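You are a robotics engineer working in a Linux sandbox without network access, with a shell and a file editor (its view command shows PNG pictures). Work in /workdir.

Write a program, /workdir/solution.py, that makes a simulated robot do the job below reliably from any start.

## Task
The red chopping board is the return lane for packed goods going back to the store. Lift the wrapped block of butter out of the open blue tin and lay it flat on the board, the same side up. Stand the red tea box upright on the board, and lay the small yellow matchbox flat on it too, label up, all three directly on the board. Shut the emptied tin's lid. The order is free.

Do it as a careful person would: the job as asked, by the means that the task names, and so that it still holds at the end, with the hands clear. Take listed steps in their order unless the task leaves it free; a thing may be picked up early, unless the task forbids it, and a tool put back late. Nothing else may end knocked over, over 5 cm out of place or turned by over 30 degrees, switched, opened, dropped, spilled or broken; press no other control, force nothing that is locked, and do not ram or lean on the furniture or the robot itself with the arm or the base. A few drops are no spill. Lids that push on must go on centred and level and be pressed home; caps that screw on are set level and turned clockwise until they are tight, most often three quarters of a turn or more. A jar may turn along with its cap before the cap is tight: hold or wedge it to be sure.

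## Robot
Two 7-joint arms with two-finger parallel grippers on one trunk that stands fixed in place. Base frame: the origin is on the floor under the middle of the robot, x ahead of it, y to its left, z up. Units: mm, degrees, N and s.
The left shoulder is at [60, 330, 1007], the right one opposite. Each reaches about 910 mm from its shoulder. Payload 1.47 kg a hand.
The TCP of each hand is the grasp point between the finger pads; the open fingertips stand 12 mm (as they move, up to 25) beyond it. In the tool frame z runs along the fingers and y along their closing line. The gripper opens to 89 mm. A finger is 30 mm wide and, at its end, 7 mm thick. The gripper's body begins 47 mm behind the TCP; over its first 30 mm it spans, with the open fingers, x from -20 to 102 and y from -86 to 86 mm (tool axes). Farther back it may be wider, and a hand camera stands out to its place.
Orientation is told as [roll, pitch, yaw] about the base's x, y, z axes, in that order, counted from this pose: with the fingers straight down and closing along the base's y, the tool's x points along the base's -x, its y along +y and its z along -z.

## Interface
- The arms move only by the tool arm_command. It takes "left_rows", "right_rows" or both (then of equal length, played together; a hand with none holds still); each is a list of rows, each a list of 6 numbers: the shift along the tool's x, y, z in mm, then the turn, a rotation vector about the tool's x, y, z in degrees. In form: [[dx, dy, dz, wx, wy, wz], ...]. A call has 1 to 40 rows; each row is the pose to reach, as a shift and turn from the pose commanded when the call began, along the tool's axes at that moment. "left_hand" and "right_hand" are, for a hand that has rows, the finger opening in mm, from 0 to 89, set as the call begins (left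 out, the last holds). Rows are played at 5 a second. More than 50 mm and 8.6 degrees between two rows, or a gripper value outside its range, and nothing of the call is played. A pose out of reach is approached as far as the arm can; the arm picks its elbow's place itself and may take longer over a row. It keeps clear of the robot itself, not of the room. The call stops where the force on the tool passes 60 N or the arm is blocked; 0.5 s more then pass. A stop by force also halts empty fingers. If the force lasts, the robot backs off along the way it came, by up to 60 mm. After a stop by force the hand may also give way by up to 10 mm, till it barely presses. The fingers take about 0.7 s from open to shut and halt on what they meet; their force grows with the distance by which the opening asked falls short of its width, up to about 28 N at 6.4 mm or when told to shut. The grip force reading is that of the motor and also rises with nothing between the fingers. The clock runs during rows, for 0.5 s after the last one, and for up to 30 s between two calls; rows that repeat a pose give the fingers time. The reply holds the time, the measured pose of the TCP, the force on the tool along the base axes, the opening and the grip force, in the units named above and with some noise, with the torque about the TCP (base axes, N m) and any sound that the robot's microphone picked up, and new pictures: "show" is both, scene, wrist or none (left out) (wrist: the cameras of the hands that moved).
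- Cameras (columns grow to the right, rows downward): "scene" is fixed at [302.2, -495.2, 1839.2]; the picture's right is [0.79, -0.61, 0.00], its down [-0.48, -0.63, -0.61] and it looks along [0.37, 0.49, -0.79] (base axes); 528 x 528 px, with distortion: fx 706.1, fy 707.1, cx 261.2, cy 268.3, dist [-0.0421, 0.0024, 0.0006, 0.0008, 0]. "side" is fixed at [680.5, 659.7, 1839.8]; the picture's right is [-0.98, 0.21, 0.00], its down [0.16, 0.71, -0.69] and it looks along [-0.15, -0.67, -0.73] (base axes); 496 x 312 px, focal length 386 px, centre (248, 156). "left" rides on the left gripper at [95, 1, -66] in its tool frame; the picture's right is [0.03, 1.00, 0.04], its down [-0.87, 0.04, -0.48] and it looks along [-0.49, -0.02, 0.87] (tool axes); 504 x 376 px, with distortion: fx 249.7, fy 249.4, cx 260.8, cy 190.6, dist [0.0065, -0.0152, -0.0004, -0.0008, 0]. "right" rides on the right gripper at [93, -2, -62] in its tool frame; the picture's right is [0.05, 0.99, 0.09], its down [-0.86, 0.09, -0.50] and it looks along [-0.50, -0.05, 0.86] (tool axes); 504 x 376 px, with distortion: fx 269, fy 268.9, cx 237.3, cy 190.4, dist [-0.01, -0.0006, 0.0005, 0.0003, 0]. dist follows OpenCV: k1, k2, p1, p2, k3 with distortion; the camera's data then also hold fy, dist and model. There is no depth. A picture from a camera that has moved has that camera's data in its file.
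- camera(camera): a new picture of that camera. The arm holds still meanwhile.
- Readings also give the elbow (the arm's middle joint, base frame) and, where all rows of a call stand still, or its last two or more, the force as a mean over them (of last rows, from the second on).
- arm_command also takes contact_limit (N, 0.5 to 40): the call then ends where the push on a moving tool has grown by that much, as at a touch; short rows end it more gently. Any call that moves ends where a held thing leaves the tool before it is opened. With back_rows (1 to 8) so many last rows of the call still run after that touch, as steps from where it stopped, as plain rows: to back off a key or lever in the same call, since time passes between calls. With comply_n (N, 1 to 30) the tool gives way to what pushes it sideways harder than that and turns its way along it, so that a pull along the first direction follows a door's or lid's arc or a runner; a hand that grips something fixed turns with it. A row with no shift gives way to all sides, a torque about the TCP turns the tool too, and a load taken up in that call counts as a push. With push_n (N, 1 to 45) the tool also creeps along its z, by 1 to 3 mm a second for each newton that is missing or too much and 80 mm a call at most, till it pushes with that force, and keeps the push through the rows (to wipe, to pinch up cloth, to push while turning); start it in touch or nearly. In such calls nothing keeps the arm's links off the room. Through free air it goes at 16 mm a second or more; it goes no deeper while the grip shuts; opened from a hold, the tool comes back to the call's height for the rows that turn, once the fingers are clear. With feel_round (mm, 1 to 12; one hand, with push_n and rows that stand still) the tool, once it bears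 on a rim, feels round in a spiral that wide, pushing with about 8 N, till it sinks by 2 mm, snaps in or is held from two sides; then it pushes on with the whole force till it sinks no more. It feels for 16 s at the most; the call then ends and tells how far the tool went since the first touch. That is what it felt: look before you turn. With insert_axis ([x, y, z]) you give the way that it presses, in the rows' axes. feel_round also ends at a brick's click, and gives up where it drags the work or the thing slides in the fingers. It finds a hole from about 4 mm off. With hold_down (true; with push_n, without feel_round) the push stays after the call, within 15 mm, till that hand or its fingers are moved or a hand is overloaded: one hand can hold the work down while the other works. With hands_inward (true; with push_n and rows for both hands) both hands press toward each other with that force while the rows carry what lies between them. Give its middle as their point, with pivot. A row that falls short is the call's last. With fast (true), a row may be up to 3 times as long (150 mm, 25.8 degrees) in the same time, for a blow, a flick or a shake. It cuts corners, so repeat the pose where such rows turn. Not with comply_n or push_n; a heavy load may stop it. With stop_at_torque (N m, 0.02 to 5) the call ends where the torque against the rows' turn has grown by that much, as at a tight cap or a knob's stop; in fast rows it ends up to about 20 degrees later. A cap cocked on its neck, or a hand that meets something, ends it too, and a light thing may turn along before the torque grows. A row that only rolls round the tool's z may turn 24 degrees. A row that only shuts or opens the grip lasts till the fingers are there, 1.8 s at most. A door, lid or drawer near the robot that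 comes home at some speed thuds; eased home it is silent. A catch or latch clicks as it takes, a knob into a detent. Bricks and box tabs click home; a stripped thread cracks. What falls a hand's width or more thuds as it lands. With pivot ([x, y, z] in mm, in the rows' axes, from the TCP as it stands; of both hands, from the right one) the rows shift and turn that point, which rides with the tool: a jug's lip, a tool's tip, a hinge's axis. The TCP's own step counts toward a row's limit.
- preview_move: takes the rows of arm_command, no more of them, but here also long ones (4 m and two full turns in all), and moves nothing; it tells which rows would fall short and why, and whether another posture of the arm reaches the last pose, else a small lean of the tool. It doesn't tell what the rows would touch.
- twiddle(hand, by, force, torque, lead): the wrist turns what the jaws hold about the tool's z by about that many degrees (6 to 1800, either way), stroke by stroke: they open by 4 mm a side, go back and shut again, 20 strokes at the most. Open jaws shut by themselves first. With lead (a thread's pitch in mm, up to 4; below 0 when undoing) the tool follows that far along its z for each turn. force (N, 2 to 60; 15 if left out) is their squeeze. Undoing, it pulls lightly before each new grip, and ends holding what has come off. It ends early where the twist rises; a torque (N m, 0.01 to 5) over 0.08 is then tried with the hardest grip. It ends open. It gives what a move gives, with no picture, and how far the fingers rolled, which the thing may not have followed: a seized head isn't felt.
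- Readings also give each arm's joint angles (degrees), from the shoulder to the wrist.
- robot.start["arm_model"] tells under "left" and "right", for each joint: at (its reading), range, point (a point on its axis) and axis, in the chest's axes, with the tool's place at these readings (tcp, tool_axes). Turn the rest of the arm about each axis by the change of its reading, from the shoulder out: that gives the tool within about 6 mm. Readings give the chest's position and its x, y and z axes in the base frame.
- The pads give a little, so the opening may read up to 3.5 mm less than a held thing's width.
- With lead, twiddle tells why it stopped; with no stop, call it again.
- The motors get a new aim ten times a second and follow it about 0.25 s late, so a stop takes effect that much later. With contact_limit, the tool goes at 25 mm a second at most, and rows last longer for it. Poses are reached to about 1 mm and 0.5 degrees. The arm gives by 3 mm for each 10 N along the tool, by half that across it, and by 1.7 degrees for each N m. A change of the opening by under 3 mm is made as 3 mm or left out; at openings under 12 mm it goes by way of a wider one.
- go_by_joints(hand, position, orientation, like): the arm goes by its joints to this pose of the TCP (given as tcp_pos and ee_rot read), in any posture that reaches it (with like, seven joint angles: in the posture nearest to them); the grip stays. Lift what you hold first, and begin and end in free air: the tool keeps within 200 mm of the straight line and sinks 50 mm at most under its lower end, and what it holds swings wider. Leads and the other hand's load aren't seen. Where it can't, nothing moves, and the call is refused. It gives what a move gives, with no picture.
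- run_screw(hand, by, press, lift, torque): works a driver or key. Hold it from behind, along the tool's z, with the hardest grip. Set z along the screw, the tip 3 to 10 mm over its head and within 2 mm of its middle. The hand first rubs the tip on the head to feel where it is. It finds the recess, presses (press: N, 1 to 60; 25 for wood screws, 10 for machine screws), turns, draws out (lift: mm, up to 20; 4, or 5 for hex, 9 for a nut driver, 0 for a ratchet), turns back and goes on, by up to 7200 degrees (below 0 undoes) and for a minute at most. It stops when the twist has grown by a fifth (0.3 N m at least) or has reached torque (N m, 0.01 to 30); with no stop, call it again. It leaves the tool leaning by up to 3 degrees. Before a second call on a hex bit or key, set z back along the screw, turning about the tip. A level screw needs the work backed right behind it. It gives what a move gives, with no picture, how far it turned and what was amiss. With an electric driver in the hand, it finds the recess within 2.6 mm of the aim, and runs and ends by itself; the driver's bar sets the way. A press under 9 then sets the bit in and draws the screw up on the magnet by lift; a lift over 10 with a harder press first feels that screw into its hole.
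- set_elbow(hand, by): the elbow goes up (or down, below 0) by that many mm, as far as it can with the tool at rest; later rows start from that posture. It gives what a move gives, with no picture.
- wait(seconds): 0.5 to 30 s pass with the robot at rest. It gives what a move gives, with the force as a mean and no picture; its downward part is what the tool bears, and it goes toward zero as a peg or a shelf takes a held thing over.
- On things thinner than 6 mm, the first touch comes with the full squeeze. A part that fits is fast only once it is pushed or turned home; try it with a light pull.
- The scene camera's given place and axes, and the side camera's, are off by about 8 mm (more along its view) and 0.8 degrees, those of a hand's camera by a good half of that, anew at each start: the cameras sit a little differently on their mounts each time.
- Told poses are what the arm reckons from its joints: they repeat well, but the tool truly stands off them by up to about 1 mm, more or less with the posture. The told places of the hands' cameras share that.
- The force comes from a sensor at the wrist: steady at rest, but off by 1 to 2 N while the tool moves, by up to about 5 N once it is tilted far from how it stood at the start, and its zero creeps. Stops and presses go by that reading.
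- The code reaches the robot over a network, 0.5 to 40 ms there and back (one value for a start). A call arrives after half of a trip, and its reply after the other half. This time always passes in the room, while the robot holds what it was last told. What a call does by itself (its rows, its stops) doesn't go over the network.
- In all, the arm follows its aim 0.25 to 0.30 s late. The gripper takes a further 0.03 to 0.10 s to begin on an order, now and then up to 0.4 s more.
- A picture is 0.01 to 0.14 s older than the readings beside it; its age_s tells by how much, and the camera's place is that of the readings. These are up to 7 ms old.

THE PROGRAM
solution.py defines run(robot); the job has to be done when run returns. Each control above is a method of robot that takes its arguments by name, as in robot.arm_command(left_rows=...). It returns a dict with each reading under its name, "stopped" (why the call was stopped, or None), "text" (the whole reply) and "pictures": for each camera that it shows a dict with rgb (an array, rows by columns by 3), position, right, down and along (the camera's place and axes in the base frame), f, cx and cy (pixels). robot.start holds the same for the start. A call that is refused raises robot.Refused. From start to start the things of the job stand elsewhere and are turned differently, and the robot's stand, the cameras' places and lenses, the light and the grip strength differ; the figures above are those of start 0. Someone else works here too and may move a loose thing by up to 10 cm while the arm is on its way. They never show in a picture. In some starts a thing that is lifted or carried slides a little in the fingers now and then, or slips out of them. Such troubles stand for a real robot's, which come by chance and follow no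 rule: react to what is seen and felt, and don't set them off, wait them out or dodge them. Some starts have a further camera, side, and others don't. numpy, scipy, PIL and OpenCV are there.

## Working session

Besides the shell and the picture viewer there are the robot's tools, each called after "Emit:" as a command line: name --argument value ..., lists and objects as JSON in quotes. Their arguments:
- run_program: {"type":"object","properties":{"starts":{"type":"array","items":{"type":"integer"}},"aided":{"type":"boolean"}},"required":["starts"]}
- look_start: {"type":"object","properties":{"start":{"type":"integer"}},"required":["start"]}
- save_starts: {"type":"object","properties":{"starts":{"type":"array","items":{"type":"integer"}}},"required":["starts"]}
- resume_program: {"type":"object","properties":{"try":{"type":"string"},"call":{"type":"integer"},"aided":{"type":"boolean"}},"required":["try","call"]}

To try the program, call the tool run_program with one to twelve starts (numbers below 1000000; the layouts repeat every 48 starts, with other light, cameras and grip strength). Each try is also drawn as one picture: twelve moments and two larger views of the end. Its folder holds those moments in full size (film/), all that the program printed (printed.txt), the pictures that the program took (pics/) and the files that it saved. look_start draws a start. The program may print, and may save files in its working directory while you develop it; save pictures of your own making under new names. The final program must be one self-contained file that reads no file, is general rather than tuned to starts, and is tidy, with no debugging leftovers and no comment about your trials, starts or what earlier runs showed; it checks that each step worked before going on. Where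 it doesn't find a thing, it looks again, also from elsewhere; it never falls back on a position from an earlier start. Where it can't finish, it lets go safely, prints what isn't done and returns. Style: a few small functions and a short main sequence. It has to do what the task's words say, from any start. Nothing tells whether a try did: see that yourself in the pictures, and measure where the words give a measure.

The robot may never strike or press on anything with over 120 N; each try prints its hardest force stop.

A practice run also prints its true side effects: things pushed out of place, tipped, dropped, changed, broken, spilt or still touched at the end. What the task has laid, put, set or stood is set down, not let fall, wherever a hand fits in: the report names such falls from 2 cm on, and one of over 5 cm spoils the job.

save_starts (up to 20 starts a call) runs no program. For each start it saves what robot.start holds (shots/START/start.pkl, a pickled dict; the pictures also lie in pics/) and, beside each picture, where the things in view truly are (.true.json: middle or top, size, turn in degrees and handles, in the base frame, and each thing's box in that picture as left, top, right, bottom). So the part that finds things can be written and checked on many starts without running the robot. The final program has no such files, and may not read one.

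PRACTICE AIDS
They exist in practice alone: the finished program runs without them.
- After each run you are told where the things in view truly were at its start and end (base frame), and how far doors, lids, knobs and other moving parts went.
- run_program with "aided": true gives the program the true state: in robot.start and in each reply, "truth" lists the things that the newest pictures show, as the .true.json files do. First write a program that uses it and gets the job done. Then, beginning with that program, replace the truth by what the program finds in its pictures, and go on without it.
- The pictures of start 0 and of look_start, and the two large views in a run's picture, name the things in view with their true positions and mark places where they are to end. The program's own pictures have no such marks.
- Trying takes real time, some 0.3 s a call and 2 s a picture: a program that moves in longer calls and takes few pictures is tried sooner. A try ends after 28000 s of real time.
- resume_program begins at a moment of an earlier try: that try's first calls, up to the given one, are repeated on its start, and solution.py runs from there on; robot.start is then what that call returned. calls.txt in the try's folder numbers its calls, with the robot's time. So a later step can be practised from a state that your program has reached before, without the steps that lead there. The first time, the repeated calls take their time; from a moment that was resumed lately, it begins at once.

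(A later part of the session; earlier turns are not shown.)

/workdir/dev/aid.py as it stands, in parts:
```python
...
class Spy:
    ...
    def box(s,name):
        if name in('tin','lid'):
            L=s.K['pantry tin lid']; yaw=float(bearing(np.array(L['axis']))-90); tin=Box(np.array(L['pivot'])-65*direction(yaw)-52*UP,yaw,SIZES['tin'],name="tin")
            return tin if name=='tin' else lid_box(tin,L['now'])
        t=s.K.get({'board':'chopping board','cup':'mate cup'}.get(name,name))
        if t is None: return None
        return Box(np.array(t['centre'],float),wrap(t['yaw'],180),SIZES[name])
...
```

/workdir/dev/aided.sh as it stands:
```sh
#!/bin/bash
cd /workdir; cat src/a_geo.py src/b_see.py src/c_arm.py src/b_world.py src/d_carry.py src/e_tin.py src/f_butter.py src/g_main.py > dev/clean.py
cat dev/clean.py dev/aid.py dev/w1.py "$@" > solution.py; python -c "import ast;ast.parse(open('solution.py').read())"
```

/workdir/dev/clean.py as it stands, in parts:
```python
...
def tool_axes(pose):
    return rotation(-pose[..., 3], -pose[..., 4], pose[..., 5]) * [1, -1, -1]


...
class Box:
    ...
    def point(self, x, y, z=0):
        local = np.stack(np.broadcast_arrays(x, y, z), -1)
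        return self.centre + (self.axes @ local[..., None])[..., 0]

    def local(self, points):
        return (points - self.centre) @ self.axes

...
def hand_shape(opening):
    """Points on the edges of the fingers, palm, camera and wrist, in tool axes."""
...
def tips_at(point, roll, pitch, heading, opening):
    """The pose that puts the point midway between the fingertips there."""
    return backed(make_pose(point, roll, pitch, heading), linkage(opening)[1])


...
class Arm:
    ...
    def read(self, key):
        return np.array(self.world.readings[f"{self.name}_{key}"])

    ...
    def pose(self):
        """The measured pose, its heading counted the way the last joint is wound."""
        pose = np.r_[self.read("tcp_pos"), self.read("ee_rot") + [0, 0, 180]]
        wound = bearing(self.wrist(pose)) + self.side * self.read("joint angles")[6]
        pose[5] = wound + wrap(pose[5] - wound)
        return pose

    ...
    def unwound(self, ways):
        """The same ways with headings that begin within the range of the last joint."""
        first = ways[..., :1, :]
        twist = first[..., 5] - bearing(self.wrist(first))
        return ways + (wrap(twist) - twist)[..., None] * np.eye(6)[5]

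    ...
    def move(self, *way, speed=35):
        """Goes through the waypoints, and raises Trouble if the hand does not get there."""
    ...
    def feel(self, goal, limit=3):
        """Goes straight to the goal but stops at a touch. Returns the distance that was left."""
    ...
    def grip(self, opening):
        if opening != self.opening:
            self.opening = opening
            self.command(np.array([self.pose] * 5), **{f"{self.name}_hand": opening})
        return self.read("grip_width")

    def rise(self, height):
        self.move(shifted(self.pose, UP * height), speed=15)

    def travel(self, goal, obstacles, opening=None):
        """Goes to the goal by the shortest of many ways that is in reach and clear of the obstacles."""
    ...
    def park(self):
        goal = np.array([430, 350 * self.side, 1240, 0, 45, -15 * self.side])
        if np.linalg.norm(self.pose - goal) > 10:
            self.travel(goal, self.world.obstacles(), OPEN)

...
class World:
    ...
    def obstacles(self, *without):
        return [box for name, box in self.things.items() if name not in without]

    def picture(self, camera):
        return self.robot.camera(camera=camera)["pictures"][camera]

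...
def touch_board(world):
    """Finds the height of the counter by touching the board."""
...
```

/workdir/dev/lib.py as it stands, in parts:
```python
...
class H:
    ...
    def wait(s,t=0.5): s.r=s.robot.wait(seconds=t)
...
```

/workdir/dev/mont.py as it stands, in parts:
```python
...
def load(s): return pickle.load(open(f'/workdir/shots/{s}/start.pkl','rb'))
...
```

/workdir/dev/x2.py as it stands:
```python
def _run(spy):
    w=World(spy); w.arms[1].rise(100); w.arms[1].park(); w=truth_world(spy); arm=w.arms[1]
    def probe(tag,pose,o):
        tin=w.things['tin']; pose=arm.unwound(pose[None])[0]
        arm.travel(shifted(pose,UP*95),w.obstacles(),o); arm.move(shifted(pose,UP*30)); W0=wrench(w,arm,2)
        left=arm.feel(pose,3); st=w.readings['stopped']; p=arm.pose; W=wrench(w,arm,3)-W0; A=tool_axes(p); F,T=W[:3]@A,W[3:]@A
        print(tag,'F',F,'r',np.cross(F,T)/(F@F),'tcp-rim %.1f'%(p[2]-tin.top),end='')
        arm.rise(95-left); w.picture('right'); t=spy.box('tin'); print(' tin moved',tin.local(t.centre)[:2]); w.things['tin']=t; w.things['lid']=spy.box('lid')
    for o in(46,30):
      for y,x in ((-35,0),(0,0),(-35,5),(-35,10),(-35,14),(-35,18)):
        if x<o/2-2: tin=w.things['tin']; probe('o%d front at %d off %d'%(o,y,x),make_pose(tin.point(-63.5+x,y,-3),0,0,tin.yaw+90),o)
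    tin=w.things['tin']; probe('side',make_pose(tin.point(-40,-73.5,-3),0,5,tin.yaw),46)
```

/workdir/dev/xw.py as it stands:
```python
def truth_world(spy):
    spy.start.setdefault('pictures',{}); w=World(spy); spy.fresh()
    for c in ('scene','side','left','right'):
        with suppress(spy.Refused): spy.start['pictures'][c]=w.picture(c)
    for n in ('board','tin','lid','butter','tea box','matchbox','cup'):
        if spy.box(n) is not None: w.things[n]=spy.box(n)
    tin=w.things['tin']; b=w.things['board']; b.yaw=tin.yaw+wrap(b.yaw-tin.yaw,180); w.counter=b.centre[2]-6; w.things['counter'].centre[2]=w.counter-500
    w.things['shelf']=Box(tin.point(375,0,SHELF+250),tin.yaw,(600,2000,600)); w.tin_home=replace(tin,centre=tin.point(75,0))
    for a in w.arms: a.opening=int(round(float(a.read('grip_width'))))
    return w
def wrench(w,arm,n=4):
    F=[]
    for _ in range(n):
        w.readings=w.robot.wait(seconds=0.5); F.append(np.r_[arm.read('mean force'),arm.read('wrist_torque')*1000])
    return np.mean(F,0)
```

```bash
cd /workdir; python - <<'E'
import pickle,numpy as np
M=pickle.load(open('runs/036_start31/moves.pkl','rb'))
for n,r in M: print(n,r['right_tcp_pos'],r['right_ee_rot'],r['right_joint angles'],r['right_elbow'],r['stopped'])
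print(M[-1][1].keys())
s=pickle.load(open('shots/31/start.pkl','rb'))
for side in ('left','right'):
    print([ (j['range']) for j in s['arm_model'][side]['joints']] if 'joints' in s['arm_model'][side] else s['arm_model'][side])
print(s['arm_model']['right'])
E
```

```text
1 [476.2, -348.2, 1104.3] [-0.1, 7.2, -177.7] [6.0, -17.8, -7.4, 114.2, -1.7, 76.3, -3.2] [21.1, -341.0, 1302.2] None
2 [429.6, -350.8, 1240.5] [0.1, 45.2, -164.9] [9.9, -49.0, -12.7, 129.9, 3.2, 54.7, -18.2] [-123.2, -374.1, 1238.1] None
7 [321.1, -570.0, 1159.1] [21.5, 32.0, -128.1] [18.3, -65.9, -43.8, 126.7, -21.2, 74.1, -62.7] [-168.0, -443.0, 1160.9] None
dict_keys(['stopped', 'time_s', 'left_tcp_pos', 'left_ee_rot', 'left_ft_force', 'left_wrist_torque', 'left_grip_width', 'left_gripper_force', 'left_joint angles', 'left_elbow', 'right_tcp_pos', 'right_ee_rot', 'right_ft_force', 'right_wrist_torque', 'right_grip_width', 'right_gripper_force', 'right_joint angles', 'right_elbow', "right joints allow a turn about the tool's z of", 'chest position', 'chest axes'])
{'at': [51.55, 7.93, 4.4, 58.81, -0.72, 113.34, -124.32], 'range': [[-175.0, 175.0], [-116.0, 118.0], [-175.0, 175.0], [-3.0, 181.0], [-175.0, 175.0], [-95.0, 178.0], [-175.0, 175.0]], 'point': [[60.0, 330.0, 0.0], [60.0, 330.0, 0.0], [85.1, 298.4, 290.2], [114.2, 255.2, 283.0], [275.2, 21.3, 489.5], [275.2, 21.3, 489.5], [318.2, -41.3, 392.4]], 'axis': [[0.0, 0.0, -1.0], [0.7831, 0.6219, 0.0], [-0.0858, 0.108, -0.9904], [0.8281, 0.5605, -0.0106], [-0.5184, 0.7583, -0.3952], [0.8253, 0.5647, 0.001], [-0.0003, -0.0014, 1.0]], 'slides': [False, False, False, False, False, False, False], 'tcp': [318.2, -41.1, 242.7], 'tool_axes': [[-1.0, -0.001, -0.0003], [-0.001, 1.0, 0.0014], [0.0003, 0.0014, -1.0]]}
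{'at': [-62.93, -34.22, 19.84, 83.4, 14.06, 128.4, 142.5], 'range': [[-175.0, 175.0], [-116.0, 118.0], [-175.0, 175.0], [-3.0, 181.0], [-175.0, 175.0], [-95.0, 178.0], [-175.0, 175.0]], 'point': [[60.0, -330.0, 0.0], [60.0, -330.0, 0.0], [-15.0, -183.3, 242.3], [19.5, -211.5, 270.1], [207.1, -331.6, 541.5], [207.1, -331.6, 541.5], [267.3, -377.8, 444.5]], 'axis': [[0.0, 0.0, 1.0], [0.8904, 0.4551, 0.0], [-0.2559, 0.5007, 0.8269], [0.7099, 0.678, -0.1908], [0.6224, -0.477, 0.6206], [0.6085, 0.7935, -0.0003], [-0.0007, 0.0001, -1.0]], 'slides': [False, False, False, False, False, False, False], 'tcp': [267.2, -377.8, 294.7], 'tool_axes': [[-1.0, -0.0004, 0.0007], [-0.0004, 1.0, 0.0001], [-0.0007, 0.0001, -1.0]]}
{'at': [-62.93, -34.22, 19.84, 83.4, 14.06, 128.4, 142.5], 'range': [[-175.0, 175.0], [-116.0, 118.0], [-175.0, 175.0], [-3.0, 181.0], [-175.0, 175.0], [-95.0, 178.0], [-175.0, 175.0]], 'point': [[60.0, -330.0, 0.0], [60.0, -330.0, 0.0], [-15.0, -183.3, 242.3], [19.5, -211.5, 270.1], [207.1, -331.6, 541.5], [207.1, -331.6, 541.5], [267.3, -377.8, 444.5]], 'axis': [[0.0, 0.0, 1.0], [0.8904, 0.4551, 0.0], [-0.2559, 0.5007, 0.8269], [0.7099, 0.678, -0.1908], [0.6224, -0.477, 0.6206], [0.6085, 0.7935, -0.0003], [-0.0007, 0.0001, -1.0]], 'slides': [False, False, False, False, False, False, False], 'tcp': [267.2, -377.8, 294.7], 'tool_axes': [[-1.0, -0.0004, 0.0007], [-0.0004, 1.0, 0.0001], [-0.0007, 0.0001, -1.0]]}
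```

```bash
cd /workdir; sed -i 's/w=World(spy); spy.fresh()/w=World(spy); w.readings=spy.last/' dev/xw.py; dev/aided.sh dev/xw.py dev/x2.py
```

```text
(no output)
```

Emit:
resume_program --try "032_start31" --call 365 --aided true

```text
start 31: the program ran to its end; ended at 1193 s after 130 calls; force stops 0; side effects: biscuit tin was pushed out of place; picture: runs/037_start31/film.png
truly, at the start (base frame, mm): butter middle [374.0, -629.0, 921.0], turned -147.0 degrees; chopping board middle [665.0, -450.0, 905.0], turned 122.0 degrees; tea box middle [360.0, -454.0, 959.0], turned -72.0 degrees; matchbox middle [546.0, -174.0, 907.0], turned 10.0 degrees; pantry tin lid middle [412.0, -694.0, 1066.0], turned to 79.7 degrees (shut 0.0, open 105.0); matchbox tray middle [546.0, -174.0, 905.0], slid to 0.0 (shut 0.0, open 38.0); highball middle [439.0, -760.0, 1432.0], turned -144.0 degrees
truly, at the end (base frame, mm): butter middle [477.0, -349.0, 917.0], turned -178.0 degrees; chopping board middle [665.0, -450.0, 905.0], turned 122.0 degrees; tea box middle [757.0, -367.0, 971.0], turned -58.0 degrees; matchbox middle [634.0, -427.0, 919.0], turned -12.0 degrees; pantry tin lid middle [414.0, -652.0, 1064.0], turned to 105.0 degrees (shut 0.0, open 105.0); pantry tin middle [370.0, -579.0, 949.0], turned -149.0 degrees; thermos flask middle [470.0, -888.0, 1037.0], turned 173.0 degrees; straw tin middle [581.0, -890.0, 999.0], turned -179.0 degrees; lid middle [191.0, -1008.0, 1043.0], turned -177.0 degrees; glass bowl middle [698.0, -703.0, 950.0], turned -155.0 degrees; storage jar middle [191.0, -1008.0, 973.0], turned -177.0 degrees
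truly, parts that move: pantry tin lid turns from 0 (shut) to 105 (open) degrees: 79.7 at the start, 79.7 to 105 on the way, 105 at the end; matchbox tray slides from 0 (shut) to 38 (open) mm: 0 at the start, 0 to 0 on the way, 0 at the end
o46 front at -35 off 0 F [-0.1  0.2  0.2] r [-103.5   27.3 -114.5] tcp-rim -46.1 tin moved [0. 0.]
o46 front at 0 off 0 F [ 0.2  0.  -0.2] r [-117.8    6.8 -107.7] tcp-rim -46.0 tin moved [ 2.  -1.6]
o46 front at -35 off 5 F [-0.2  0.1  0. ] r [   4.4    8.  -205.4] tcp-rim -45.8 tin moved [0. 0.]
o46 front at -35 off 10 F [ 0.1  0.1 -0.1] r [-31.1  15.9 -27.4] tcp-rim -46.0 tin moved [0. 0.]
o46 front at -35 off 14 F [ 0.4 -0.   0.1] r [  22.6   -3.8 -109.9] tcp-rim -45.8 tin moved [ 0.8 -0.5]
o46 front at -35 off 18 F [ 0.1  0.  -0.2] r [-185.1   49.3 -124.1] tcp-rim -45.9 tin moved [0. 0.]
o30 front at -35 off 0 F [-0.1 -0.3 -0.2] r [ 51.5  46.3 -74.3] tcp-rim -45.9 tin moved [ 0.8 -0.5]
o30 front at 0 off 0 F [-0.1 -0.3 -0.1] r [  28.8   40.1 -141.7] tcp-rim -46.1 tin moved [0.5 0.8]
o30 front at -35 off 5 F [0.2 0.2 0.1] r [  11.7   44.5 -115. ] tcp-rim -46.0 tin moved [ 0.3 -0.8]
o30 front at -35 off 10 F [-0.   0.1  0.1] r [  -1.3  128.2 -227.1] tcp-rim -46.1 tin moved [1.4 0.3]
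side F [-0.2 -0.1  0.2] r [-66.6  -3.1 -62.3] tcp-rim -44.5 tin moved [-0.5 -0.9]
t=1192 calls 130
```

```bash
cd /workdir; cat > dev/x2.py <<'E'
def _run(spy):
    w=World(spy); w.arms[1].rise(100); w.arms[1].park(); w=truth_world(spy); arm=w.arms[1]; tin=w.things['tin']
    P=lambda x,d: arm.unwound(tips_at(tin.point(x,0,50-d),0,0,tin.yaw+90,0)[None])[0]
    arm.travel(P(-85,-40),w.obstacles(),0)
    for k,d in enumerate((1.5,3,5,7,9,12,16,22,30,38,44,50,56,62,68)):
        x=-69+k*1.3
        arm.move(P(x-14,d),speed=8); arm.move(P(x,d),speed=3); p=arm.pose; spy.K.pop('pantry tin lid')
        for c in ('scene','right','side','left'):
            if 'pantry tin lid' not in spy.K: w.picture(c)
        t=spy.box('tin'); print(d,'%.1f'%(-65-t.local(p[:3])[0]),'z %.1f'%(t.centre[2]-tin.centre[2]),end=' | '); arm.move(P(x-14,d))
E
dev/aided.sh dev/xw.py dev/x2.py
```

```text
(no output)
```

Emit:
resume_program --try "032_start31" --call 365 --aided true

```text
start 31: the program ran to its end; ended at 1092 s after 68 calls; force stops 0; side effects: biscuit tin was pushed out of place; picture: runs/038_start31/film.png
truly, at the start (base frame, mm): butter middle [374.0, -629.0, 921.0], turned -147.0 degrees; chopping board middle [665.0, -450.0, 905.0], turned 122.0 degrees; tea box middle [360.0, -454.0, 959.0], turned -72.0 degrees; matchbox middle [546.0, -174.0, 907.0], turned 10.0 degrees; pantry tin lid middle [412.0, -694.0, 1066.0], turned to 79.7 degrees (shut 0.0, open 105.0); matchbox tray middle [546.0, -174.0, 905.0], slid to 0.0 (shut 0.0, open 38.0); highball middle [439.0, -760.0, 1432.0], turned -144.0 degrees
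truly, at the end (base frame, mm): butter middle [477.0, -349.0, 917.0], turned -178.0 degrees; chopping board middle [665.0, -450.0, 905.0], turned 122.0 degrees; tea box middle [757.0, -367.0, 971.0], turned -58.0 degrees; matchbox middle [634.0, -427.0, 919.0], turned -12.0 degrees; pantry tin lid middle [434.0, -672.0, 1086.0], turned to 105.0 degrees (shut 0.0, open 105.0); pantry tin middle [399.0, -617.0, 959.0], turned -148.0 degrees; thermos flask middle [470.0, -888.0, 1037.0], turned 173.0 degrees; glass bowl middle [698.0, -703.0, 950.0], turned -155.0 degrees; bag tub middle [318.0, -633.0, 589.0], turned -136.0 degrees; biscuit pack middle [543.0, -361.0, 608.0], turned -146.0 degrees; straw tin middle [581.0, -890.0, 999.0], turned -179.0 degrees
truly, parts that move: pantry tin lid turns from 0 (shut) to 105 (open) degrees: 79.7 at the start, 79.7 to 105 on the way, 105 at the end; matchbox tray slides from 0 (shut) to 38 (open) mm: 0 at the start, 0 to 0 on the way, 0 at the end
1.5 6.7 z 0.0 | 3 6.7 z 0.0 | 5 7.3 z 0.0 | 7 7.3 z 0.0 | 9 13.6 z 0.0 | 12 13.4 z 0.0 | 16 13.2 z 0.0 | 22 13.2 z 0.0 | 30 13.2 z 0.0 | 38 13.1 z 0.0 | 44 17.5 z 0.0 | 50 23.1 z 0.0 | 56 31.1 z 0.0 | 62 44.1 z 0.0 | 68 43.6 z 0.0 | t=1092 calls 68
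```

```bash
cd /workdir; grep -H "touch error" runs/*/printed.txt | cut -c6- | sed 's/.printed.txt.touch error//' | tr '\n' ';'; echo; for d in runs/03[12]*; do grep -A1 touch_board $d/trace.txt | tail -1; done
cat > dev/x2.py <<'E'
def _run(spy):
    w=truth_world(spy); true=w.counter; w.locate_all=lambda:0
    _c=Arm.command
    def cmd(s,poses,**o):
        r=_c(s,poses,**o)
        if 'contact_limit' in o: print(s.name,'%.1f'%((s.pose[2] + hand_shape(s.opening) @ tool_axes(s.pose)[2]).min()-12-true),s.read('ft_force'),s.read('grip_width'),r and r[:50])
        return r
    Arm.command=cmd
    for _ in range(2): w.counter=true; touch_board(w)
E
dev/aided.sh dev/xw.py dev/x2.py
```

```text
018_start0 0.8;019_start0 0.9;022_start0 0.6;024_start1 2.2;024_start10 0.8;024_start11 1.7;024_start19 0.0;024_start2 0.9;024_start31 1.5;
   see tea box #10 s0.75 moved 93 err [-3.4 -0.9 -1.1] -0.4
   see tea box #40 s1.18 moved 4 err [-0.7  0.8  0.2] 0.8
   see tea box #12 s1.14 moved 3 err [-0.4  1.   0.7] -0.0
   see tea box #12 s1.18 moved 4 err [-0.7  0.8 -0. ] 1.0
   see tea box #12 s1.22 moved 2 err [0.  0.2 0.5] 0.5
   see tea box #12 s0.82 moved 78 err [-1.3  0.5 -2.6] 0.8
```

Emit:
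run_program --starts '[35]' --aided true

```text
start 35: the program ran to its end; ended at 31 s after 15 calls; force stops 0; side effects: none; picture: runs/039_start35/film.png
truly, at the start (base frame, mm): butter middle [737.0, -137.0, 925.0], turned -102.0 degrees; chopping board middle [761.0, 165.0, 909.0], turned -167.0 degrees; tea box middle [500.0, 221.0, 963.0], turned 108.0 degrees; matchbox middle [504.0, 380.0, 911.0], turned -29.0 degrees; pantry tin lid middle [829.0, -131.0, 1070.0], turned to 97.7 degrees (shut 0.0, open 105.0); matchbox tray middle [504.0, 380.0, 908.0], slid to 0.0 (shut 0.0, open 38.0)
truly, at the end (base frame, mm): butter middle [737.0, -137.0, 925.0], turned -102.0 degrees; chopping board middle [762.0, 165.0, 909.0], turned -167.0 degrees; tea box middle [500.0, 221.0, 963.0], turned 108.0 degrees; matchbox middle [504.0, 380.0, 911.0], turned -29.0 degrees; pantry tin lid middle [829.0, -131.0, 1070.0], turned to 97.7 degrees (shut 0.0, open 105.0); pantry tin middle [754.0, -141.0, 953.0], turned -82.0 degrees; glass bowl middle [977.0, 39.0, 954.0], turned -104.0 degrees; matchbox tray middle [504.0, 380.0, 908.0], slid to 0.0 (shut 0.0, open 38.0); mate cup middle [556.0, 462.0, 950.0], turned 127.0 degrees; spatula middle [1033.0, 229.0, 1125.0], turned -175.0 degrees; skimmer middle [1011.0, 318.0, 1145.0], turned -175.0 degrees; biscuit pack middle [626.0, 140.0, 612.0], turned -94.0 degrees; oil dispenser top middle [891.0, 504.0, 1043.0], turned -115.0 degrees; oil dispenser middle [891.0, 504.0, 953.0], turned -115.0 degrees; straw tin middle [1035.0, -142.0, 1003.0], turned -164.0 degrees; snack tub middle [672.0, 94.0, 593.0], turned -84.0 degrees
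truly, parts that move: pantry tin lid turns from 0 (shut) to 105 (open) degrees: 97.7 at the start, 97.7 to 97.7 on the way, 97.7 at the end; matchbox tray slides from 0 (shut) to 38 (open) mm: 0 at the start, 0 to 0 on the way, 0 at the end
left -0.1 [-0.6  0.1  1.1] 88.8 stopped in row 14 (left hand): the force on the to
left -0.1 [-0.7  0.   1.2] 88.8 stopped in row 3 (left hand): the force on the too
left -0.1 [ 0.  -0.3  1.2] 88.8 stopped in row 15 (left hand): the force on the to
left -0.1 [-0.1 -0.1  1.3] 88.8 stopped in row 3 (left hand): the force on the too
t=31 calls 15
```

```bash
cd /workdir; head -36 runs/032_start35/trace.txt | cut -c1-110; sed -n 15,26p runs/032_start35/calls.txt
```

```text
   see tin #8 s0.85 moved 0 err [ 8.3  3.3 -3. ] -0.1 lid 97/98 BAD
   see board #9 s0.89 moved 0 err [-5.7  4.  -3. ] -0.0
   see tea box #10 s0.91 moved 0 err [ 1.5  2.9 -3. ] 1.2
   see matchbox #11 s0.92 moved 0 err [ 2.9  5.1 -3. ] 1.3
   see tin #11 s1.15 moved 1 err [ 8.4  3.  -3. ] 0.2 lid 97/98 BAD
   see board #11 s1.19 moved 0 err [-5.7  4.  -3. ] -0.1
   see tea box #11 s1.21 moved 0 err [ 1.7  3.  -3. ] 1.1
   see matchbox #11 s1.22 moved 0 err [ 2.6  5.3 -3. ] 1.2
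   see butter FAILED 0.60
   cup [550.4 462.6 947.5] 1.54
   see tin #11 s1.15 moved 1 err [ 8.   3.1 -2.6] 0.0 lid 97/98 BAD
   see board #11 s1.19 moved 1 err [-5.7  3.9 -2.6] -0.1
   see tea box #11 s1.21 moved 1 err [ 1.6  2.4 -2.6] 1.2
   see matchbox #11 s1.22 moved 1 err [ 2.6  4.9 -2.6] 1.1
   see butter FAILED 0.60
   cup [550.7 462.7 947.9] 1.55
touch_board t=64 call 23
   see tea box #12 s0.82 moved 78 err [-1.3  0.5 -2.6] 0.8
   see tea box #13 s1.23 moved 2 err [-0.3  0.2 -2.6] 0.5
   see tea box #14 s0.70 moved 5 err [ 2.   2.7 -2.6] 1.4
   grip tea box 67 69.2 8.5
pick_up tea box t=91 call 33
   see tea box #15 s1.08 moved 0 err [-1.   1.9 -2.6] -0.2
put_down left tea box t=102 call 39
   see matchbox #16 s1.22 moved 8 err [-1.9 -0.7 -2.6] 0.5
   see matchbox #17 s1.23 moved 1 err [-1.3 -0.3 -2.6] 0.4
   grip matchbox 52 54.8 17.7
pick_up matchbox t=118 call 48
   see matchbox #18 s1.24 moved 1 err [-2.   2.  -2.6] -0.2
put_down left matchbox t=131 call 55
   see tin #19 s1.12 moved 8 err [ 1.   1.  -2.6] -0.4 lid 98/98
   see butter #19 s0.93 moved 90 err [ 0.4  0.7 -2.6] 0.8 rel [-16.6   6.3] 72
pull_tin right t=156 call 65
   see tin #20 s1.16 moved 2 err [ 0.7  0.7 -2.6] -0.2 lid 98/98
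   see butter #20 s1.23 moved 2 err [ 0.7  0.2 -2.6] 0.1 rel [-16.9   6.3] 71
   push o-46 [  16.    0. -105.] [8. 0.] len 45 left 5.0 F [ 0. -0.  0.] pred [-4.6 -4.9] 76
15 32.1 s camera
16 38.1 s arm_command
17 40.9 s arm_command
18 40.9 s camera
19 55.9 s arm_command
20 58.2 s arm_command
21 61.6 s arm_command
22 62.6 s arm_command
23 64.1 s arm_command
24 76.8 s arm_command
25 76.8 s camera
26 79.4 s arm_command
```

View /workdir/runs/032_start35/film.png

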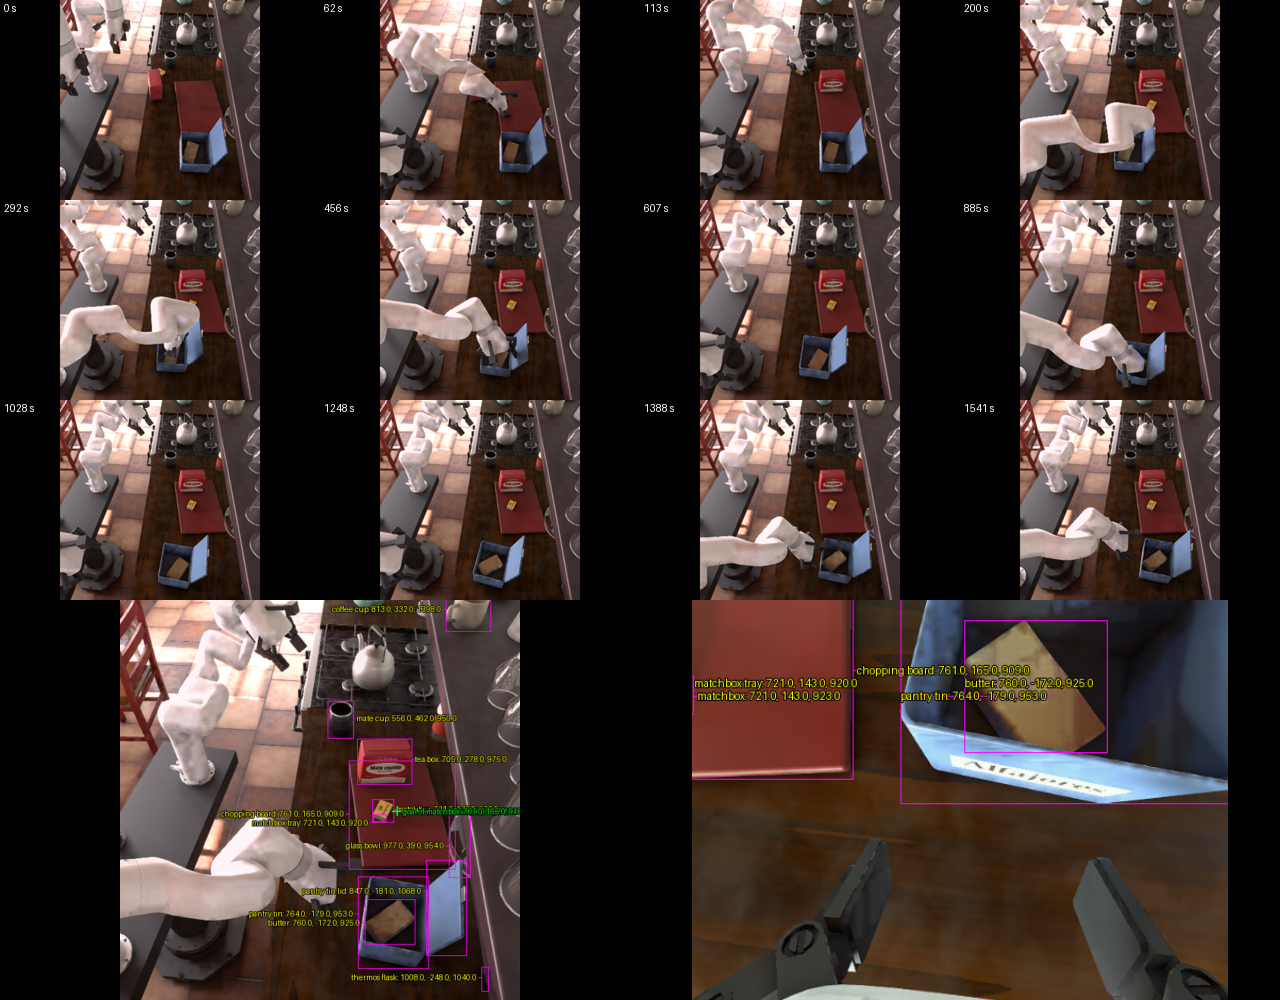

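```bash
cd /workdir; sed -n 452,464p runs/032_start35/calls.txt; cat > dev/x2.py <<'E'
def _run(spy):
    w=World(spy); arm=w.arms[1]; arm.opening=0; print(arm.pose,arm.read('grip_width'))
    for o in (60,56,53,57,52,56,52,56,51,55,50,54,49):
        arm.grip(o); a=(arm.read('grip_width'),arm.read('gripper_force')); w.readings=spy.wait(seconds=1); print(o,*a,arm.read('grip_width'),arm.read('gripper_force'),end=' | ')
    w.picture('right'); print(spy.K.get('butter'))
    arm.grip(62)
E
dev/aided.sh dev/xw.py dev/x2.py; grep -l -i "broken" runs/*/* 2>/dev/null | head; for i in 017_start27 030_start27 029_start0; do echo == $i; head -c 900 runs/$i/printed.txt; done
```

```text
452 1210.0 s arm_command
453 1211.1 s arm_command
454 1213.3 s arm_command
455 1213.3 s camera
456 1219.3 s arm_command
457 1220.3 s arm_command
458 1222.0 s arm_command
459 1226.6 s arm_command
460 1228.3 s arm_command
461 1230.1 s arm_command
462 1231.6 s arm_command
463 1234.3 s arm_command
464 1235.3 s arm_command
== 017_start27
0 z 963.1 rel 0.4 0 51.5 7.5 [-1.  -0.4 -6.2] None
1 z 973.6 rel -0.1 0 51.5 7.3 [-0.9 -0.  -6.3] None
2 z 983.9 rel 0.2 0 51.5 7.5 [-0.8 -0.1 -6.4] None
3 z 993.7 rel 0.0 0 51.5 7.4 [-0.9 -0.2 -6.6] None
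4 z 1003.8 rel 0.1 0 51.5 7.6 [-1.  -0.2 -6.3] None
5 z 1013.6 rel -0.1 0 51.5 7.8 [-1.  -0.3 -6.4] None
6 z 1023.9 rel 69.2 0 48.8 0.0 [-0.8 -0.2 -2.8] stopped in row 3 (right hand): the held thing left the tool; the commanded pose is now the measured one
== 030_start27
68.0/0.1/-0.1 [ 618.7 -137.3  950.     0.1   -0.3 -130.2]
50 52.5/6.6/0.5 52.5/6.4/0.3 52.5/6.0/0.3 52.5/6.7/0.4 up 52.0/5.8/-3.9 52.0/5.5/-3.6 52.0/6.4/-3.6 52.0/6.2/-4.2 -20 0
50 52.5/6.3/1.4 52.5/6.2/1.5 52.5/6.1/1.5 52.5/6.0/1.5 up 52.0/5.6/-3.8 49.9/0.0/-0.5! 49.9/0.1/-0.2 49.9/0.1/-0.3 -100 0
50 52.5/5.7/1.0 52.5/5.8/1.1 52.5/6.5/1.2 52.5/5.8/1.1 up 52.5/5.5/-3.4 52.5/6.0/-3.7 52.5/6.0/-3.8 52.5/5.6/-3.7 -20 0
50 52.5/5.6/0.5 52.5/5.6/0.5 52.5/5.8/0.5 52.5/6.2/0.5 up 52.5/5.0/-3.5 52.5/5.4/-3.7 52.5/5.7/-3.7 52.5/5.4/-3.8 -20 0
== 029_start0
68.0/0.1
57 57.2/0.0 57.2/0.0 | 55 56.4/3.9 56.4/3.6 | 54 56.0/6.6 56.0/6.9 | 53 55.6/10.2 55.6/10.3 | 52 55.2/14.1 55.2/13.9 | 54 56.0/4.9 56.0/5.8 | 53 55.6/10.4 55.6/10.3 | 52 55.2/12.2 55.2/12.3 | 51 54.8/15.3 54.8/15.2 | 50 54.8/17.8 54.8/18.5 | 49 54.4/17.0 54.4/17.2 | 54 55.6/4.4 55.6/4.1 | 
```

Emit:
resume_program --try "032_start35" --call 459 --aided true

```text
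start 35: the program ran to its end; ended at 1269 s after 28 calls; force stops 0; side effects: biscuit tin was pushed out of place; butter was dragged, not carried; picture: runs/040_start35/film.png
truly, at the start (base frame, mm): butter middle [737.0, -137.0, 925.0], turned -102.0 degrees; chopping board middle [761.0, 165.0, 909.0], turned -167.0 degrees; tea box middle [500.0, 221.0, 963.0], turned 108.0 degrees; matchbox middle [504.0, 380.0, 911.0], turned -29.0 degrees; pantry tin lid middle [829.0, -131.0, 1070.0], turned to 97.7 degrees (shut 0.0, open 105.0); matchbox tray middle [504.0, 380.0, 908.0], slid to 0.0 (shut 0.0, open 38.0)
truly, at the end (base frame, mm): butter middle [652.0, -210.0, 925.0], turned -142.0 degrees; chopping board middle [761.0, 165.0, 909.0], turned -167.0 degrees; tea box middle [705.0, 278.0, 975.0], turned 13.0 degrees; matchbox middle [721.0, 143.0, 923.0], turned -107.0 degrees; pantry tin lid middle [743.0, -222.0, 1068.0], turned to 105.0 degrees (shut 0.0, open 105.0); pantry tin middle [659.0, -215.0, 953.0], turned -95.0 degrees; mate cup middle [556.0, 462.0, 950.0], turned 127.0 degrees; storage jar middle [957.0, -366.0, 967.0], turned -150.0 degrees; lid middle [957.0, -366.0, 1027.0], turned -150.0 degrees; matchbox tray middle [721.0, 143.0, 920.0], slid to 0.0 (shut 0.0, open 38.0); thermos flask middle [1008.0, -248.0, 1040.0], turned -153.0 degrees; bag tub middle [742.0, -217.0, 593.0], turned -82.0 degrees; straw tin middle [1035.0, -142.0, 1003.0], turned -164.0 degrees; glass bowl middle [977.0, 39.0, 954.0], turned -104.0 degrees; coffee cup middle [813.0, 332.0, 1398.0], turned -145.0 degrees; storage jar middle [876.0, -576.0, 977.0], turned -130.0 degrees
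truly, parts that move: pantry tin lid turns from 0 (shut) to 105 (open) degrees: 97.7 at the start, 97.7 to 105 on the way, 105 at the end; matchbox tray slides from 0 (shut) to 38 (open) mm: 0 at the start, 0 to 0.1 on the way, 0 at the end; gas cooker oven knob turns from 0 (shut) to 210 (open) degrees: 0 at the start, 0 to 0 on the way, 0 at the end; gas cooker small ring knob turns from 0 (shut) to 160 (open) degrees: -0 at the start, -0 to -0 on the way, -0 at the end
[ 653.  -209.9  936.2    0.1    7.  -142.4] 67.7
60 59.9 0.9 59.9 0.4 | 56 55.9 0.6 55.9 0.7 | 53 54.8 0.0 52.9 2.4 | 57 57.0 0.0 57.0 0.1 | 52 54.0 0.1 52.2 2.2 | 56 55.9 0.1 55.9 0.1 | 52 51.4 2.4 51.4 2.9 | 56 55.5 0.0 55.5 0.0 | 51 51.4 2.3 51.1 2.4 | 55 55.1 0.1 55.1 0.0 | 50 50.7 2.5 50.7 2.0 | 54 53.6 0.0 53.6 0.1 | 49 49.6 2.9 49.6 2.9 | {'name': 'butter', 'centre': [652.0, -210.0, 925.0], 'size': [100.0, 55.0, 36.0], 'yaw': -142.0, 'tilt': 0, 'foot_top_z': [907.0, 943.0]}
t=1269 calls 28
```

```bash
cd /workdir; cat > dev/x2.py <<'E'
def _run(spy):
    w=World(spy); arm=w.arms[1]; arm.opening=0; p=arm.pose
    def g(o):
        arm.grip(o); w.readings=spy.wait(seconds=1); print(o,arm.read('grip_width'),arm.read('gripper_force'),arm.read('mean force'),end=' | ')
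    for o in (52,50,50,48):
        g(58); g(o)
        try:
            for k in range(3): arm.rise(6); w.picture('right'); print('up',spy.K['butter']['centre'][2],spy.K['butter']['tilt'],arm.read('ft_force')[2],end=' ')
        except Trouble as e: print('lost',end=' ')
        arm.feel(p); arm.grip(62); arm.feel(p); print()
    for o in (50,47,44,47,50,53): g(o)
    arm.grip(62)
E
dev/aided.sh dev/xw.py dev/x2.py
```

```text
(no output)
```

Emit:
resume_program --try "032_start35" --call 459 --aided true

```text
start 35: the program ran to its end; ended at 1294 s after 55 calls; force stops 0; side effects: biscuit tin was pushed out of place; picture: runs/041_start35/film.png
truly, at the start (base frame, mm): butter middle [737.0, -137.0, 925.0], turned -102.0 degrees; chopping board middle [761.0, 165.0, 909.0], turned -167.0 degrees; tea box middle [500.0, 221.0, 963.0], turned 108.0 degrees; matchbox middle [504.0, 380.0, 911.0], turned -29.0 degrees; pantry tin lid middle [829.0, -131.0, 1070.0], turned to 97.7 degrees (shut 0.0, open 105.0); matchbox tray middle [504.0, 380.0, 908.0], slid to 0.0 (shut 0.0, open 38.0)
truly, at the end (base frame, mm): butter middle [652.0, -210.0, 925.0], turned -143.0 degrees; chopping board middle [761.0, 165.0, 909.0], turned -167.0 degrees; tea box middle [705.0, 278.0, 975.0], turned 13.0 degrees; matchbox middle [721.0, 143.0, 923.0], turned -107.0 degrees; pantry tin lid middle [743.0, -221.0, 1068.0], turned to 105.0 degrees (shut 0.0, open 105.0); pantry tin middle [658.0, -214.0, 953.0], turned -94.0 degrees; mate cup middle [556.0, 462.0, 950.0], turned 127.0 degrees; storage jar middle [957.0, -366.0, 967.0], turned -150.0 degrees; lid middle [957.0, -366.0, 1027.0], turned -150.0 degrees; matchbox tray middle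 [721.0, 143.0, 920.0], slid to 0.0 (shut 0.0, open 38.0); thermos flask middle [1008.0, -248.0, 1040.0], turned -153.0 degrees; straw tin middle [1035.0, -142.0, 1003.0], turned -164.0 degrees; glass bowl middle [977.0, 39.0, 954.0], turned -104.0 degrees; coffee cup middle [813.0, 332.0, 1398.0], turned -145.0 degrees; storage jar middle [876.0, -576.0, 977.0], turned -130.0 degrees
truly, parts that move: pantry tin lid turns from 0 (shut) to 105 (open) degrees: 97.7 at the start, 97.7 to 105 on the way, 105 at the end; matchbox tray slides from 0 (shut) to 38 (open) mm: 0 at the start, 0 to 0 on the way, 0 at the end
58 58.1 0.6 [0.1 0.9 1.1] | 52 52.2 2.5 [0.1 0.  1.4] | lost 
58 58.1 0.1 [-0.1 -0.2  1.2] | 50 50.7 2.8 [ 0.4 -0.3  1.6] | up 925.0 0 -1.6 up 925.0 0 -2.4 up 925.0 0 -0.7 
58 57.7 0.0 [0.3 0.2 0.8] | 50 50.7 2.5 [0.5 0.3 1.3] | lost 
58 57.7 0.0 [0.1 0.1 1.1] | 48 49.2 7.4 [ 0.2 -0.1  1.1] | up 929.0 0 -3.7 up 937.0 0 -3.8 up 943.0 0 -3.8 
50 50.3 2.5 [0.1 0.1 1.2] | 47 48.5 5.5 [0.  0.1 1.4] | 44 46.6 14.0 [-0.3  0.2  1.4] | 47 48.5 3.9 [0.2 0.3 1.7] | 50 48.5 4.4 [0.2 0.3 1.8] | 53 53.3 0.0 [-0.   0.   1.1] | t=1294 calls 55
```

```bash
cd /workdir; for i in 028_start20 028_start25 028_start27 027_start1; do echo == $i; head -c 1000 runs/$i/printed.txt; done; tail -22 runs/028_start25/solution.py
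```

```text
== 028_start20
   butter [-7.7  6.5] -50 tin [ 648.3 -236.8] 5 lid 98
pull_tin right t=34 call 19
   butter [-9.6  7.7] -50 tin [ 575.3 -243.8] 5 lid 98
push_butter right t=54 call 29
   butter [-5.4 10.3] -47 tin [ 575.3 -243.8] 5 lid 98
57 56.8/0.0 56.8/0.7 | 55 55.1/0.3 55.1/1.0 | 54 53.0/3.1 53.0/3.0 | 53 52.7/0.2 53.0/0.7 | 52 52.0/3.7 52.0/4.0 | 54 53.7/0.0 53.7/0.0 | 53 53.0/1.2 53.0/0.7 | 52 52.0/3.9 52.0/3.6 | 
52 52.4/2.3 52.4/1.6/-1.6 52.4/1.9/-1.6 52.4/1.6/-1.5 52.4/1.6/-1.5 -19.200000000000045 0
52 52.4/1.7 52.4/2.0/-1.5 52.4/2.2/-1.5 52.4/2.2/-1.7 52.4/2.0/-1.5 -18.299999999999955 0
52 52.0/3.9 52.0/3.5/-1.4 52.0/2.9/-1.7 52.0/3.5/-1.2 52.0/3.6/-1.8 -19.0 0
54 53.7/0.0 | 53 52.7/0.0 | 52 51.7/0.1 | 51 50.7/0.0 | 50 49.6/0.1 | == 028_start25
   butter [ 0.5 -1. ] -43 tin [ 705.9 -288.9] -20 lid 104
pull_tin right t=35 call 19
   butter [-1.5  1.5] -43 tin [ 635.9 -263.9] -20 lid 104
57 56.4/0.2 56.4/0.1 | 55 55.2/0.7 54.7/0.3 | 54 54.5/1.9 54.5/1.9 | 53 55.2/0.0 53.3/2.1 | 52 52.8/1.8 52.3/1.5 | 54 54.0/1.2 54.0/0.7 | 53 53.5/1.9 53.5/1.3 | 52 52.3/2.2 52.3/2.2 | 
52 51.6/3.3 51.6/2.6/-3.8 51.6/2.5/-3.8 51.6/1.9/-4.0 51.6/2.3/-3.6 -19.700000000000045 0
52 52.3/2.3 52.3/1.1/-3.2ght hand): the held thing left the tool; 51.6/0.1/-0.2 51.6/0.0/0.0 51.6/0.0/0.0 -97.70000000000005 0
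52 52.3/1.8 52.3/1.1/-2.3ght hand): the held thing left the tool; 51.6/0.0/0.0 51.6/0.1/-0.1 51.6/0.0/0.5 -97.89999999999998 0
54 53.5/0.0 | 53 52.8/0.1 | 52 51.6/0.1 | 51 50.9/0.0 | 50 49.7/0.1 | == 028_start27
   butter [ 0.  -0.4] 25 tin [ 689.9 -120.6] 14 lid 103
pull_tin right t=34 call 19
   butter [0.5 0.3] 25 tin [ 618.6 -138.4] 13 lid 103
57 57.9/1.8 57.9/2.3 | 55 55.7/2.7 55.7/2.4 | 54 54.7/2.4 54.7/2.6 | 53 53.6/3.0 53.6/2.8 | 52 52.8/3.6 52.8/3.8 | 54 54.4/1.0 54.4/1.3 | 53 54.1/1.7 53.1/11.9 | 52 53.1/3.0 53.1/3.6 | 
52 53.1/2.7 53.1/3.1/-4.1 52.0/0.1/-0.4ght hand): the held thing left the tool; 52.0/0.1/-0.5 52.0/0.1/-0.2 -92.5 0
52 53.1/3.2 53.1/3.4/-1.2ght hand): the held thing left the tool; 52.0/0.1/-0.3ght hand): the held thing left the tool; 52.0/0.1/0.1 52.0/0.1/-0.5 -95.59999999999991 0
52 53.1/2.9 53.1/3.9/-3.9 52.0/0.0/0.0ght hand): the held thing left the tool; 52.0/0.1/-0.6 52.0/0.1/-0.6 -97.0 0
54 54.1/0.0 | 53 53.1/0.1 | 52 52.0/0.1 | 51 51.2/0.0 | 50 49.9/0.0 | == 027_start1
53 55.2/10.6N/3.3 54.5/6.9N/-2.3 54.1/7.1N/-2.2 54.1/7.0N/-2.1 52.9/1.5N/-2.4! 52.9/1.6N/-2.4 [588.0, 309.0, 985.0]
52.5 52.4/1.9N/0.4 52.4/2.1N/-2.3 52.4/1.9N/-2.1 51.5/0.0N/0.3! 51.5/0.1N/0.1! 51.5/0.1N/0.2 [588.0, 308.0, 920.0]
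52 52.9/2.8N/0.9 52.4/2.2N/-2.0 52.4/1.7N/-1.9 52.4/2.0N/-2.1 52.4/1.8N/-2.3 52.4/1.9N/-2.3 [587.0, 308.0, 999.0]
51.5 52.0/0.2N/0.0 52.0/0.0N/-0.1 52.0/0.2N/0.0 52.0/0.0N/0.0 52.0/0.0N/-0.1 52.0/0.1N/-0.1 [588.0, 309.0, 920.0]
51 49.9/2.6N/0.3 48.8/0.5N/1.4! 52.0/0.0N/0.0 52.0/0.1N/0.0 52.0/0.1N/0.0 52.0/0.2N/0.1 [588.0, 309.0, 920.0]
51 49.9/2.7N/0.4 49.7/2.3N/-2.1 49.7/1.8N/-2.0 49.7/2.0N/-2.2 49.7/2.2N/-2.1 49.7/2.1N/-2.1 [587.0, 308.0, 1000.0]
    spy=Spy(robot)
    try: _run(spy)
    finally: pickle.dump(spy.log,open('log.pkl','wb'))
def close_on(w,a,name):
    robot=w.robot; p=a.pose
    R=lambda:'%.1f/%.1f'%(a.read('grip_width'),a.read('gripper_force'))
    for g in (57,55,54,53,52,54,53,52):
        a.grip(g); o=R(); w.readings=robot.wait(seconds=3); print(g,o,R(),end=' | '); a.grip(62)
    print()
    for g in (52,52,52):
        a.grip(g); o=[R()]
        for k in range(4):
            st=a.command(steps([a.pose,shifted(a.pose,UP*20)],8)); o.append(R()+'/%.1f'%a.read('ft_force')[2]+(st[20:60] if st else ''))
        robot.camera(camera=a.name); print(g,*o,robot.K['butter']['centre'][2]-a.pose[2],robot.K['butter']['tilt'])
        a.feel(p); a.grip(62); a.feel(p)
    a.rise(100)
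    for g in (54,53,52,51,50): a.grip(g); print(g,R(),end=' | '); a.grip(62)
    raise SystemExit
def _run(robot):
    w=World(robot); clear_hands(w); w.survey()
    try: lift_butter(w)
    except SystemExit: pass
```

```bash
cd /workdir; for i in 025_start1 026_start1; do echo == $i; head -c 700 runs/$i/printed.txt; tail -8 runs/$i/solution.py | cut -c1-220; done; wc -l runs/02[5-7]*/calls.txt; grep -n "grasp" runs/024_start1/printed.txt; head -3 runs/027_start1/calls.txt; tail -9 runs/027_start1/solution.py | cut -c1-200
```

```text
== 025_start1
[588.1 312.3 940.4  -0.3   0.2 -90.2] [-0.3 -0.2  3.5] 51.5 12.7
    def rel(s,tag=''):
        tin,b=s.box('tin'),s.box('butter')
        print(tag,'butter',tin.local(b.centre)[:2],'%.0f'%wrap(b.yaw-tin.yaw,180),'tin',tin.centre[:2],'%.0f'%tin.yaw,'lid %.0f'%s.box('lid').pitch)
class W: pass
def run(robot):
    robot=Spy(robot); w=W(); w.robot=robot; w.readings=robot.wait(seconds=0.5); a=Arm(w,'left')
    print(a.pose,a.read('ft_force'),a.read('grip_width'),a.read('gripper_force'))
    robot.camera(camera='left')
== 026_start1
55 (56.4, 6.1) 55.9 5.2 [-0.7  0.   2.7]
54 (54.5, 1.5) 54.1 1.1 [-0.2 -0.3  0.1]
53 (53.6, 0.1) 53.6 0.7 [ 0.1  0.  -0.3]
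52 (52.4, 2.0) 52.4 1.4 [ 0.  -0.2  0.2]
53 (53.1, 0.1) 53.1 0.8 [ 0.1 -0.3  0.2]
51 (51.3, 3.9) 50.8 3.5 [ 0.4 -0.1  0.4]
53 (53.1, 0.1) 53.1 0.5 [ 0.2 -0.2  0.3]
50 (50.4, 4.4) 49.9 4.1 [-0.2 -0.3  0.2]
53 (53.1, 0.3) 53.1 0.2 [ 0.2 -0.2 -0.3]
49 (49.9, 3.6) 49.2 1.9 [ 0.1 -0.5  0. ]
53 (53.1, 0.1) 53.1 0.0 [ 0.3 -0.5  0.2]
49 (48.8, 2.0) 48.8 1.9 [ 0.4 -0.4  0.5]
49 (49.2, 1.8) 49.2 1.2 [ 0.3 -0.4  0.2]
53 (53.1, 0.1) 53.1 0.0 [ 0.4 -0.3 -0.2]
{'name': 'butter', 'centre': [587.0, 308.0, 920.0], 'size': [100.0, 55.0, 36.0], 'yaw': -90.0, 'tilt': 0, 'foot_top_z': [902.0        tin,b=s.box('tin'),s.box('butter')
        print(tag,'butter',tin.local(b.centre)[:2],'%.0f'%wrap(b.yaw-tin.yaw,180),'tin',tin.centre[:2],'%.0f'%tin.yaw,'lid %.0f'%s.box('lid').pitch)
class W: pass
def run(robot):
    robot=Spy(robot); w=W(); w.robot=robot; w.readings=robot.wait(seconds=0.5); a=Arm(w,'left')
    for g in (55,54,53,52,53,51,53,50,53,49,53,49,49,53):
        a.grip(g); o=(float(a.read('grip_width')),float(a.read('gripper_force'))); w.readings=robot.wait(seconds=4); print(g,o,a.read('grip_width'),a.read('gripper_force'),a.read('ft_force')); a.grip(60)
    robot.camera(camera='left'); print(robot.K['butter'])
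  156 runs/025_start1/calls.txt
  197 runs/026_start1/calls.txt
  219 runs/027_start1/calls.txt
  572 total
26:grasp_butter left t=294 call 154
1 5.4 s arm_command
2 7.7 s arm_command
3 13.1 s arm_command
def run(robot):
    robot=Spy(robot); w=W(); w.robot=robot; w.readings=robot.wait(seconds=0.5); a=Arm(w,'left'); p=a.pose
    R=lambda:'%.1f/%.1fN/%.1f'%(a.read('grip_width'),a.read('gripper_force'),a.read('ft_force')[2])
    for g in (53,52.5,52,51.5,51,51):
        a.grip(g); o=[R()]
        for k in range(4):
            st=a.command(steps([a.pose,shifted(a.pose,UP*20)],8)); o.append(R()+('!' if st else ''))
        w.readings=robot.wait(seconds=10); o.append(R()); robot.camera(camera='left'); print(g,*o,robot.K['butter']['centre'])
        a.feel(p); a.grip(62); a.feel(p)
```

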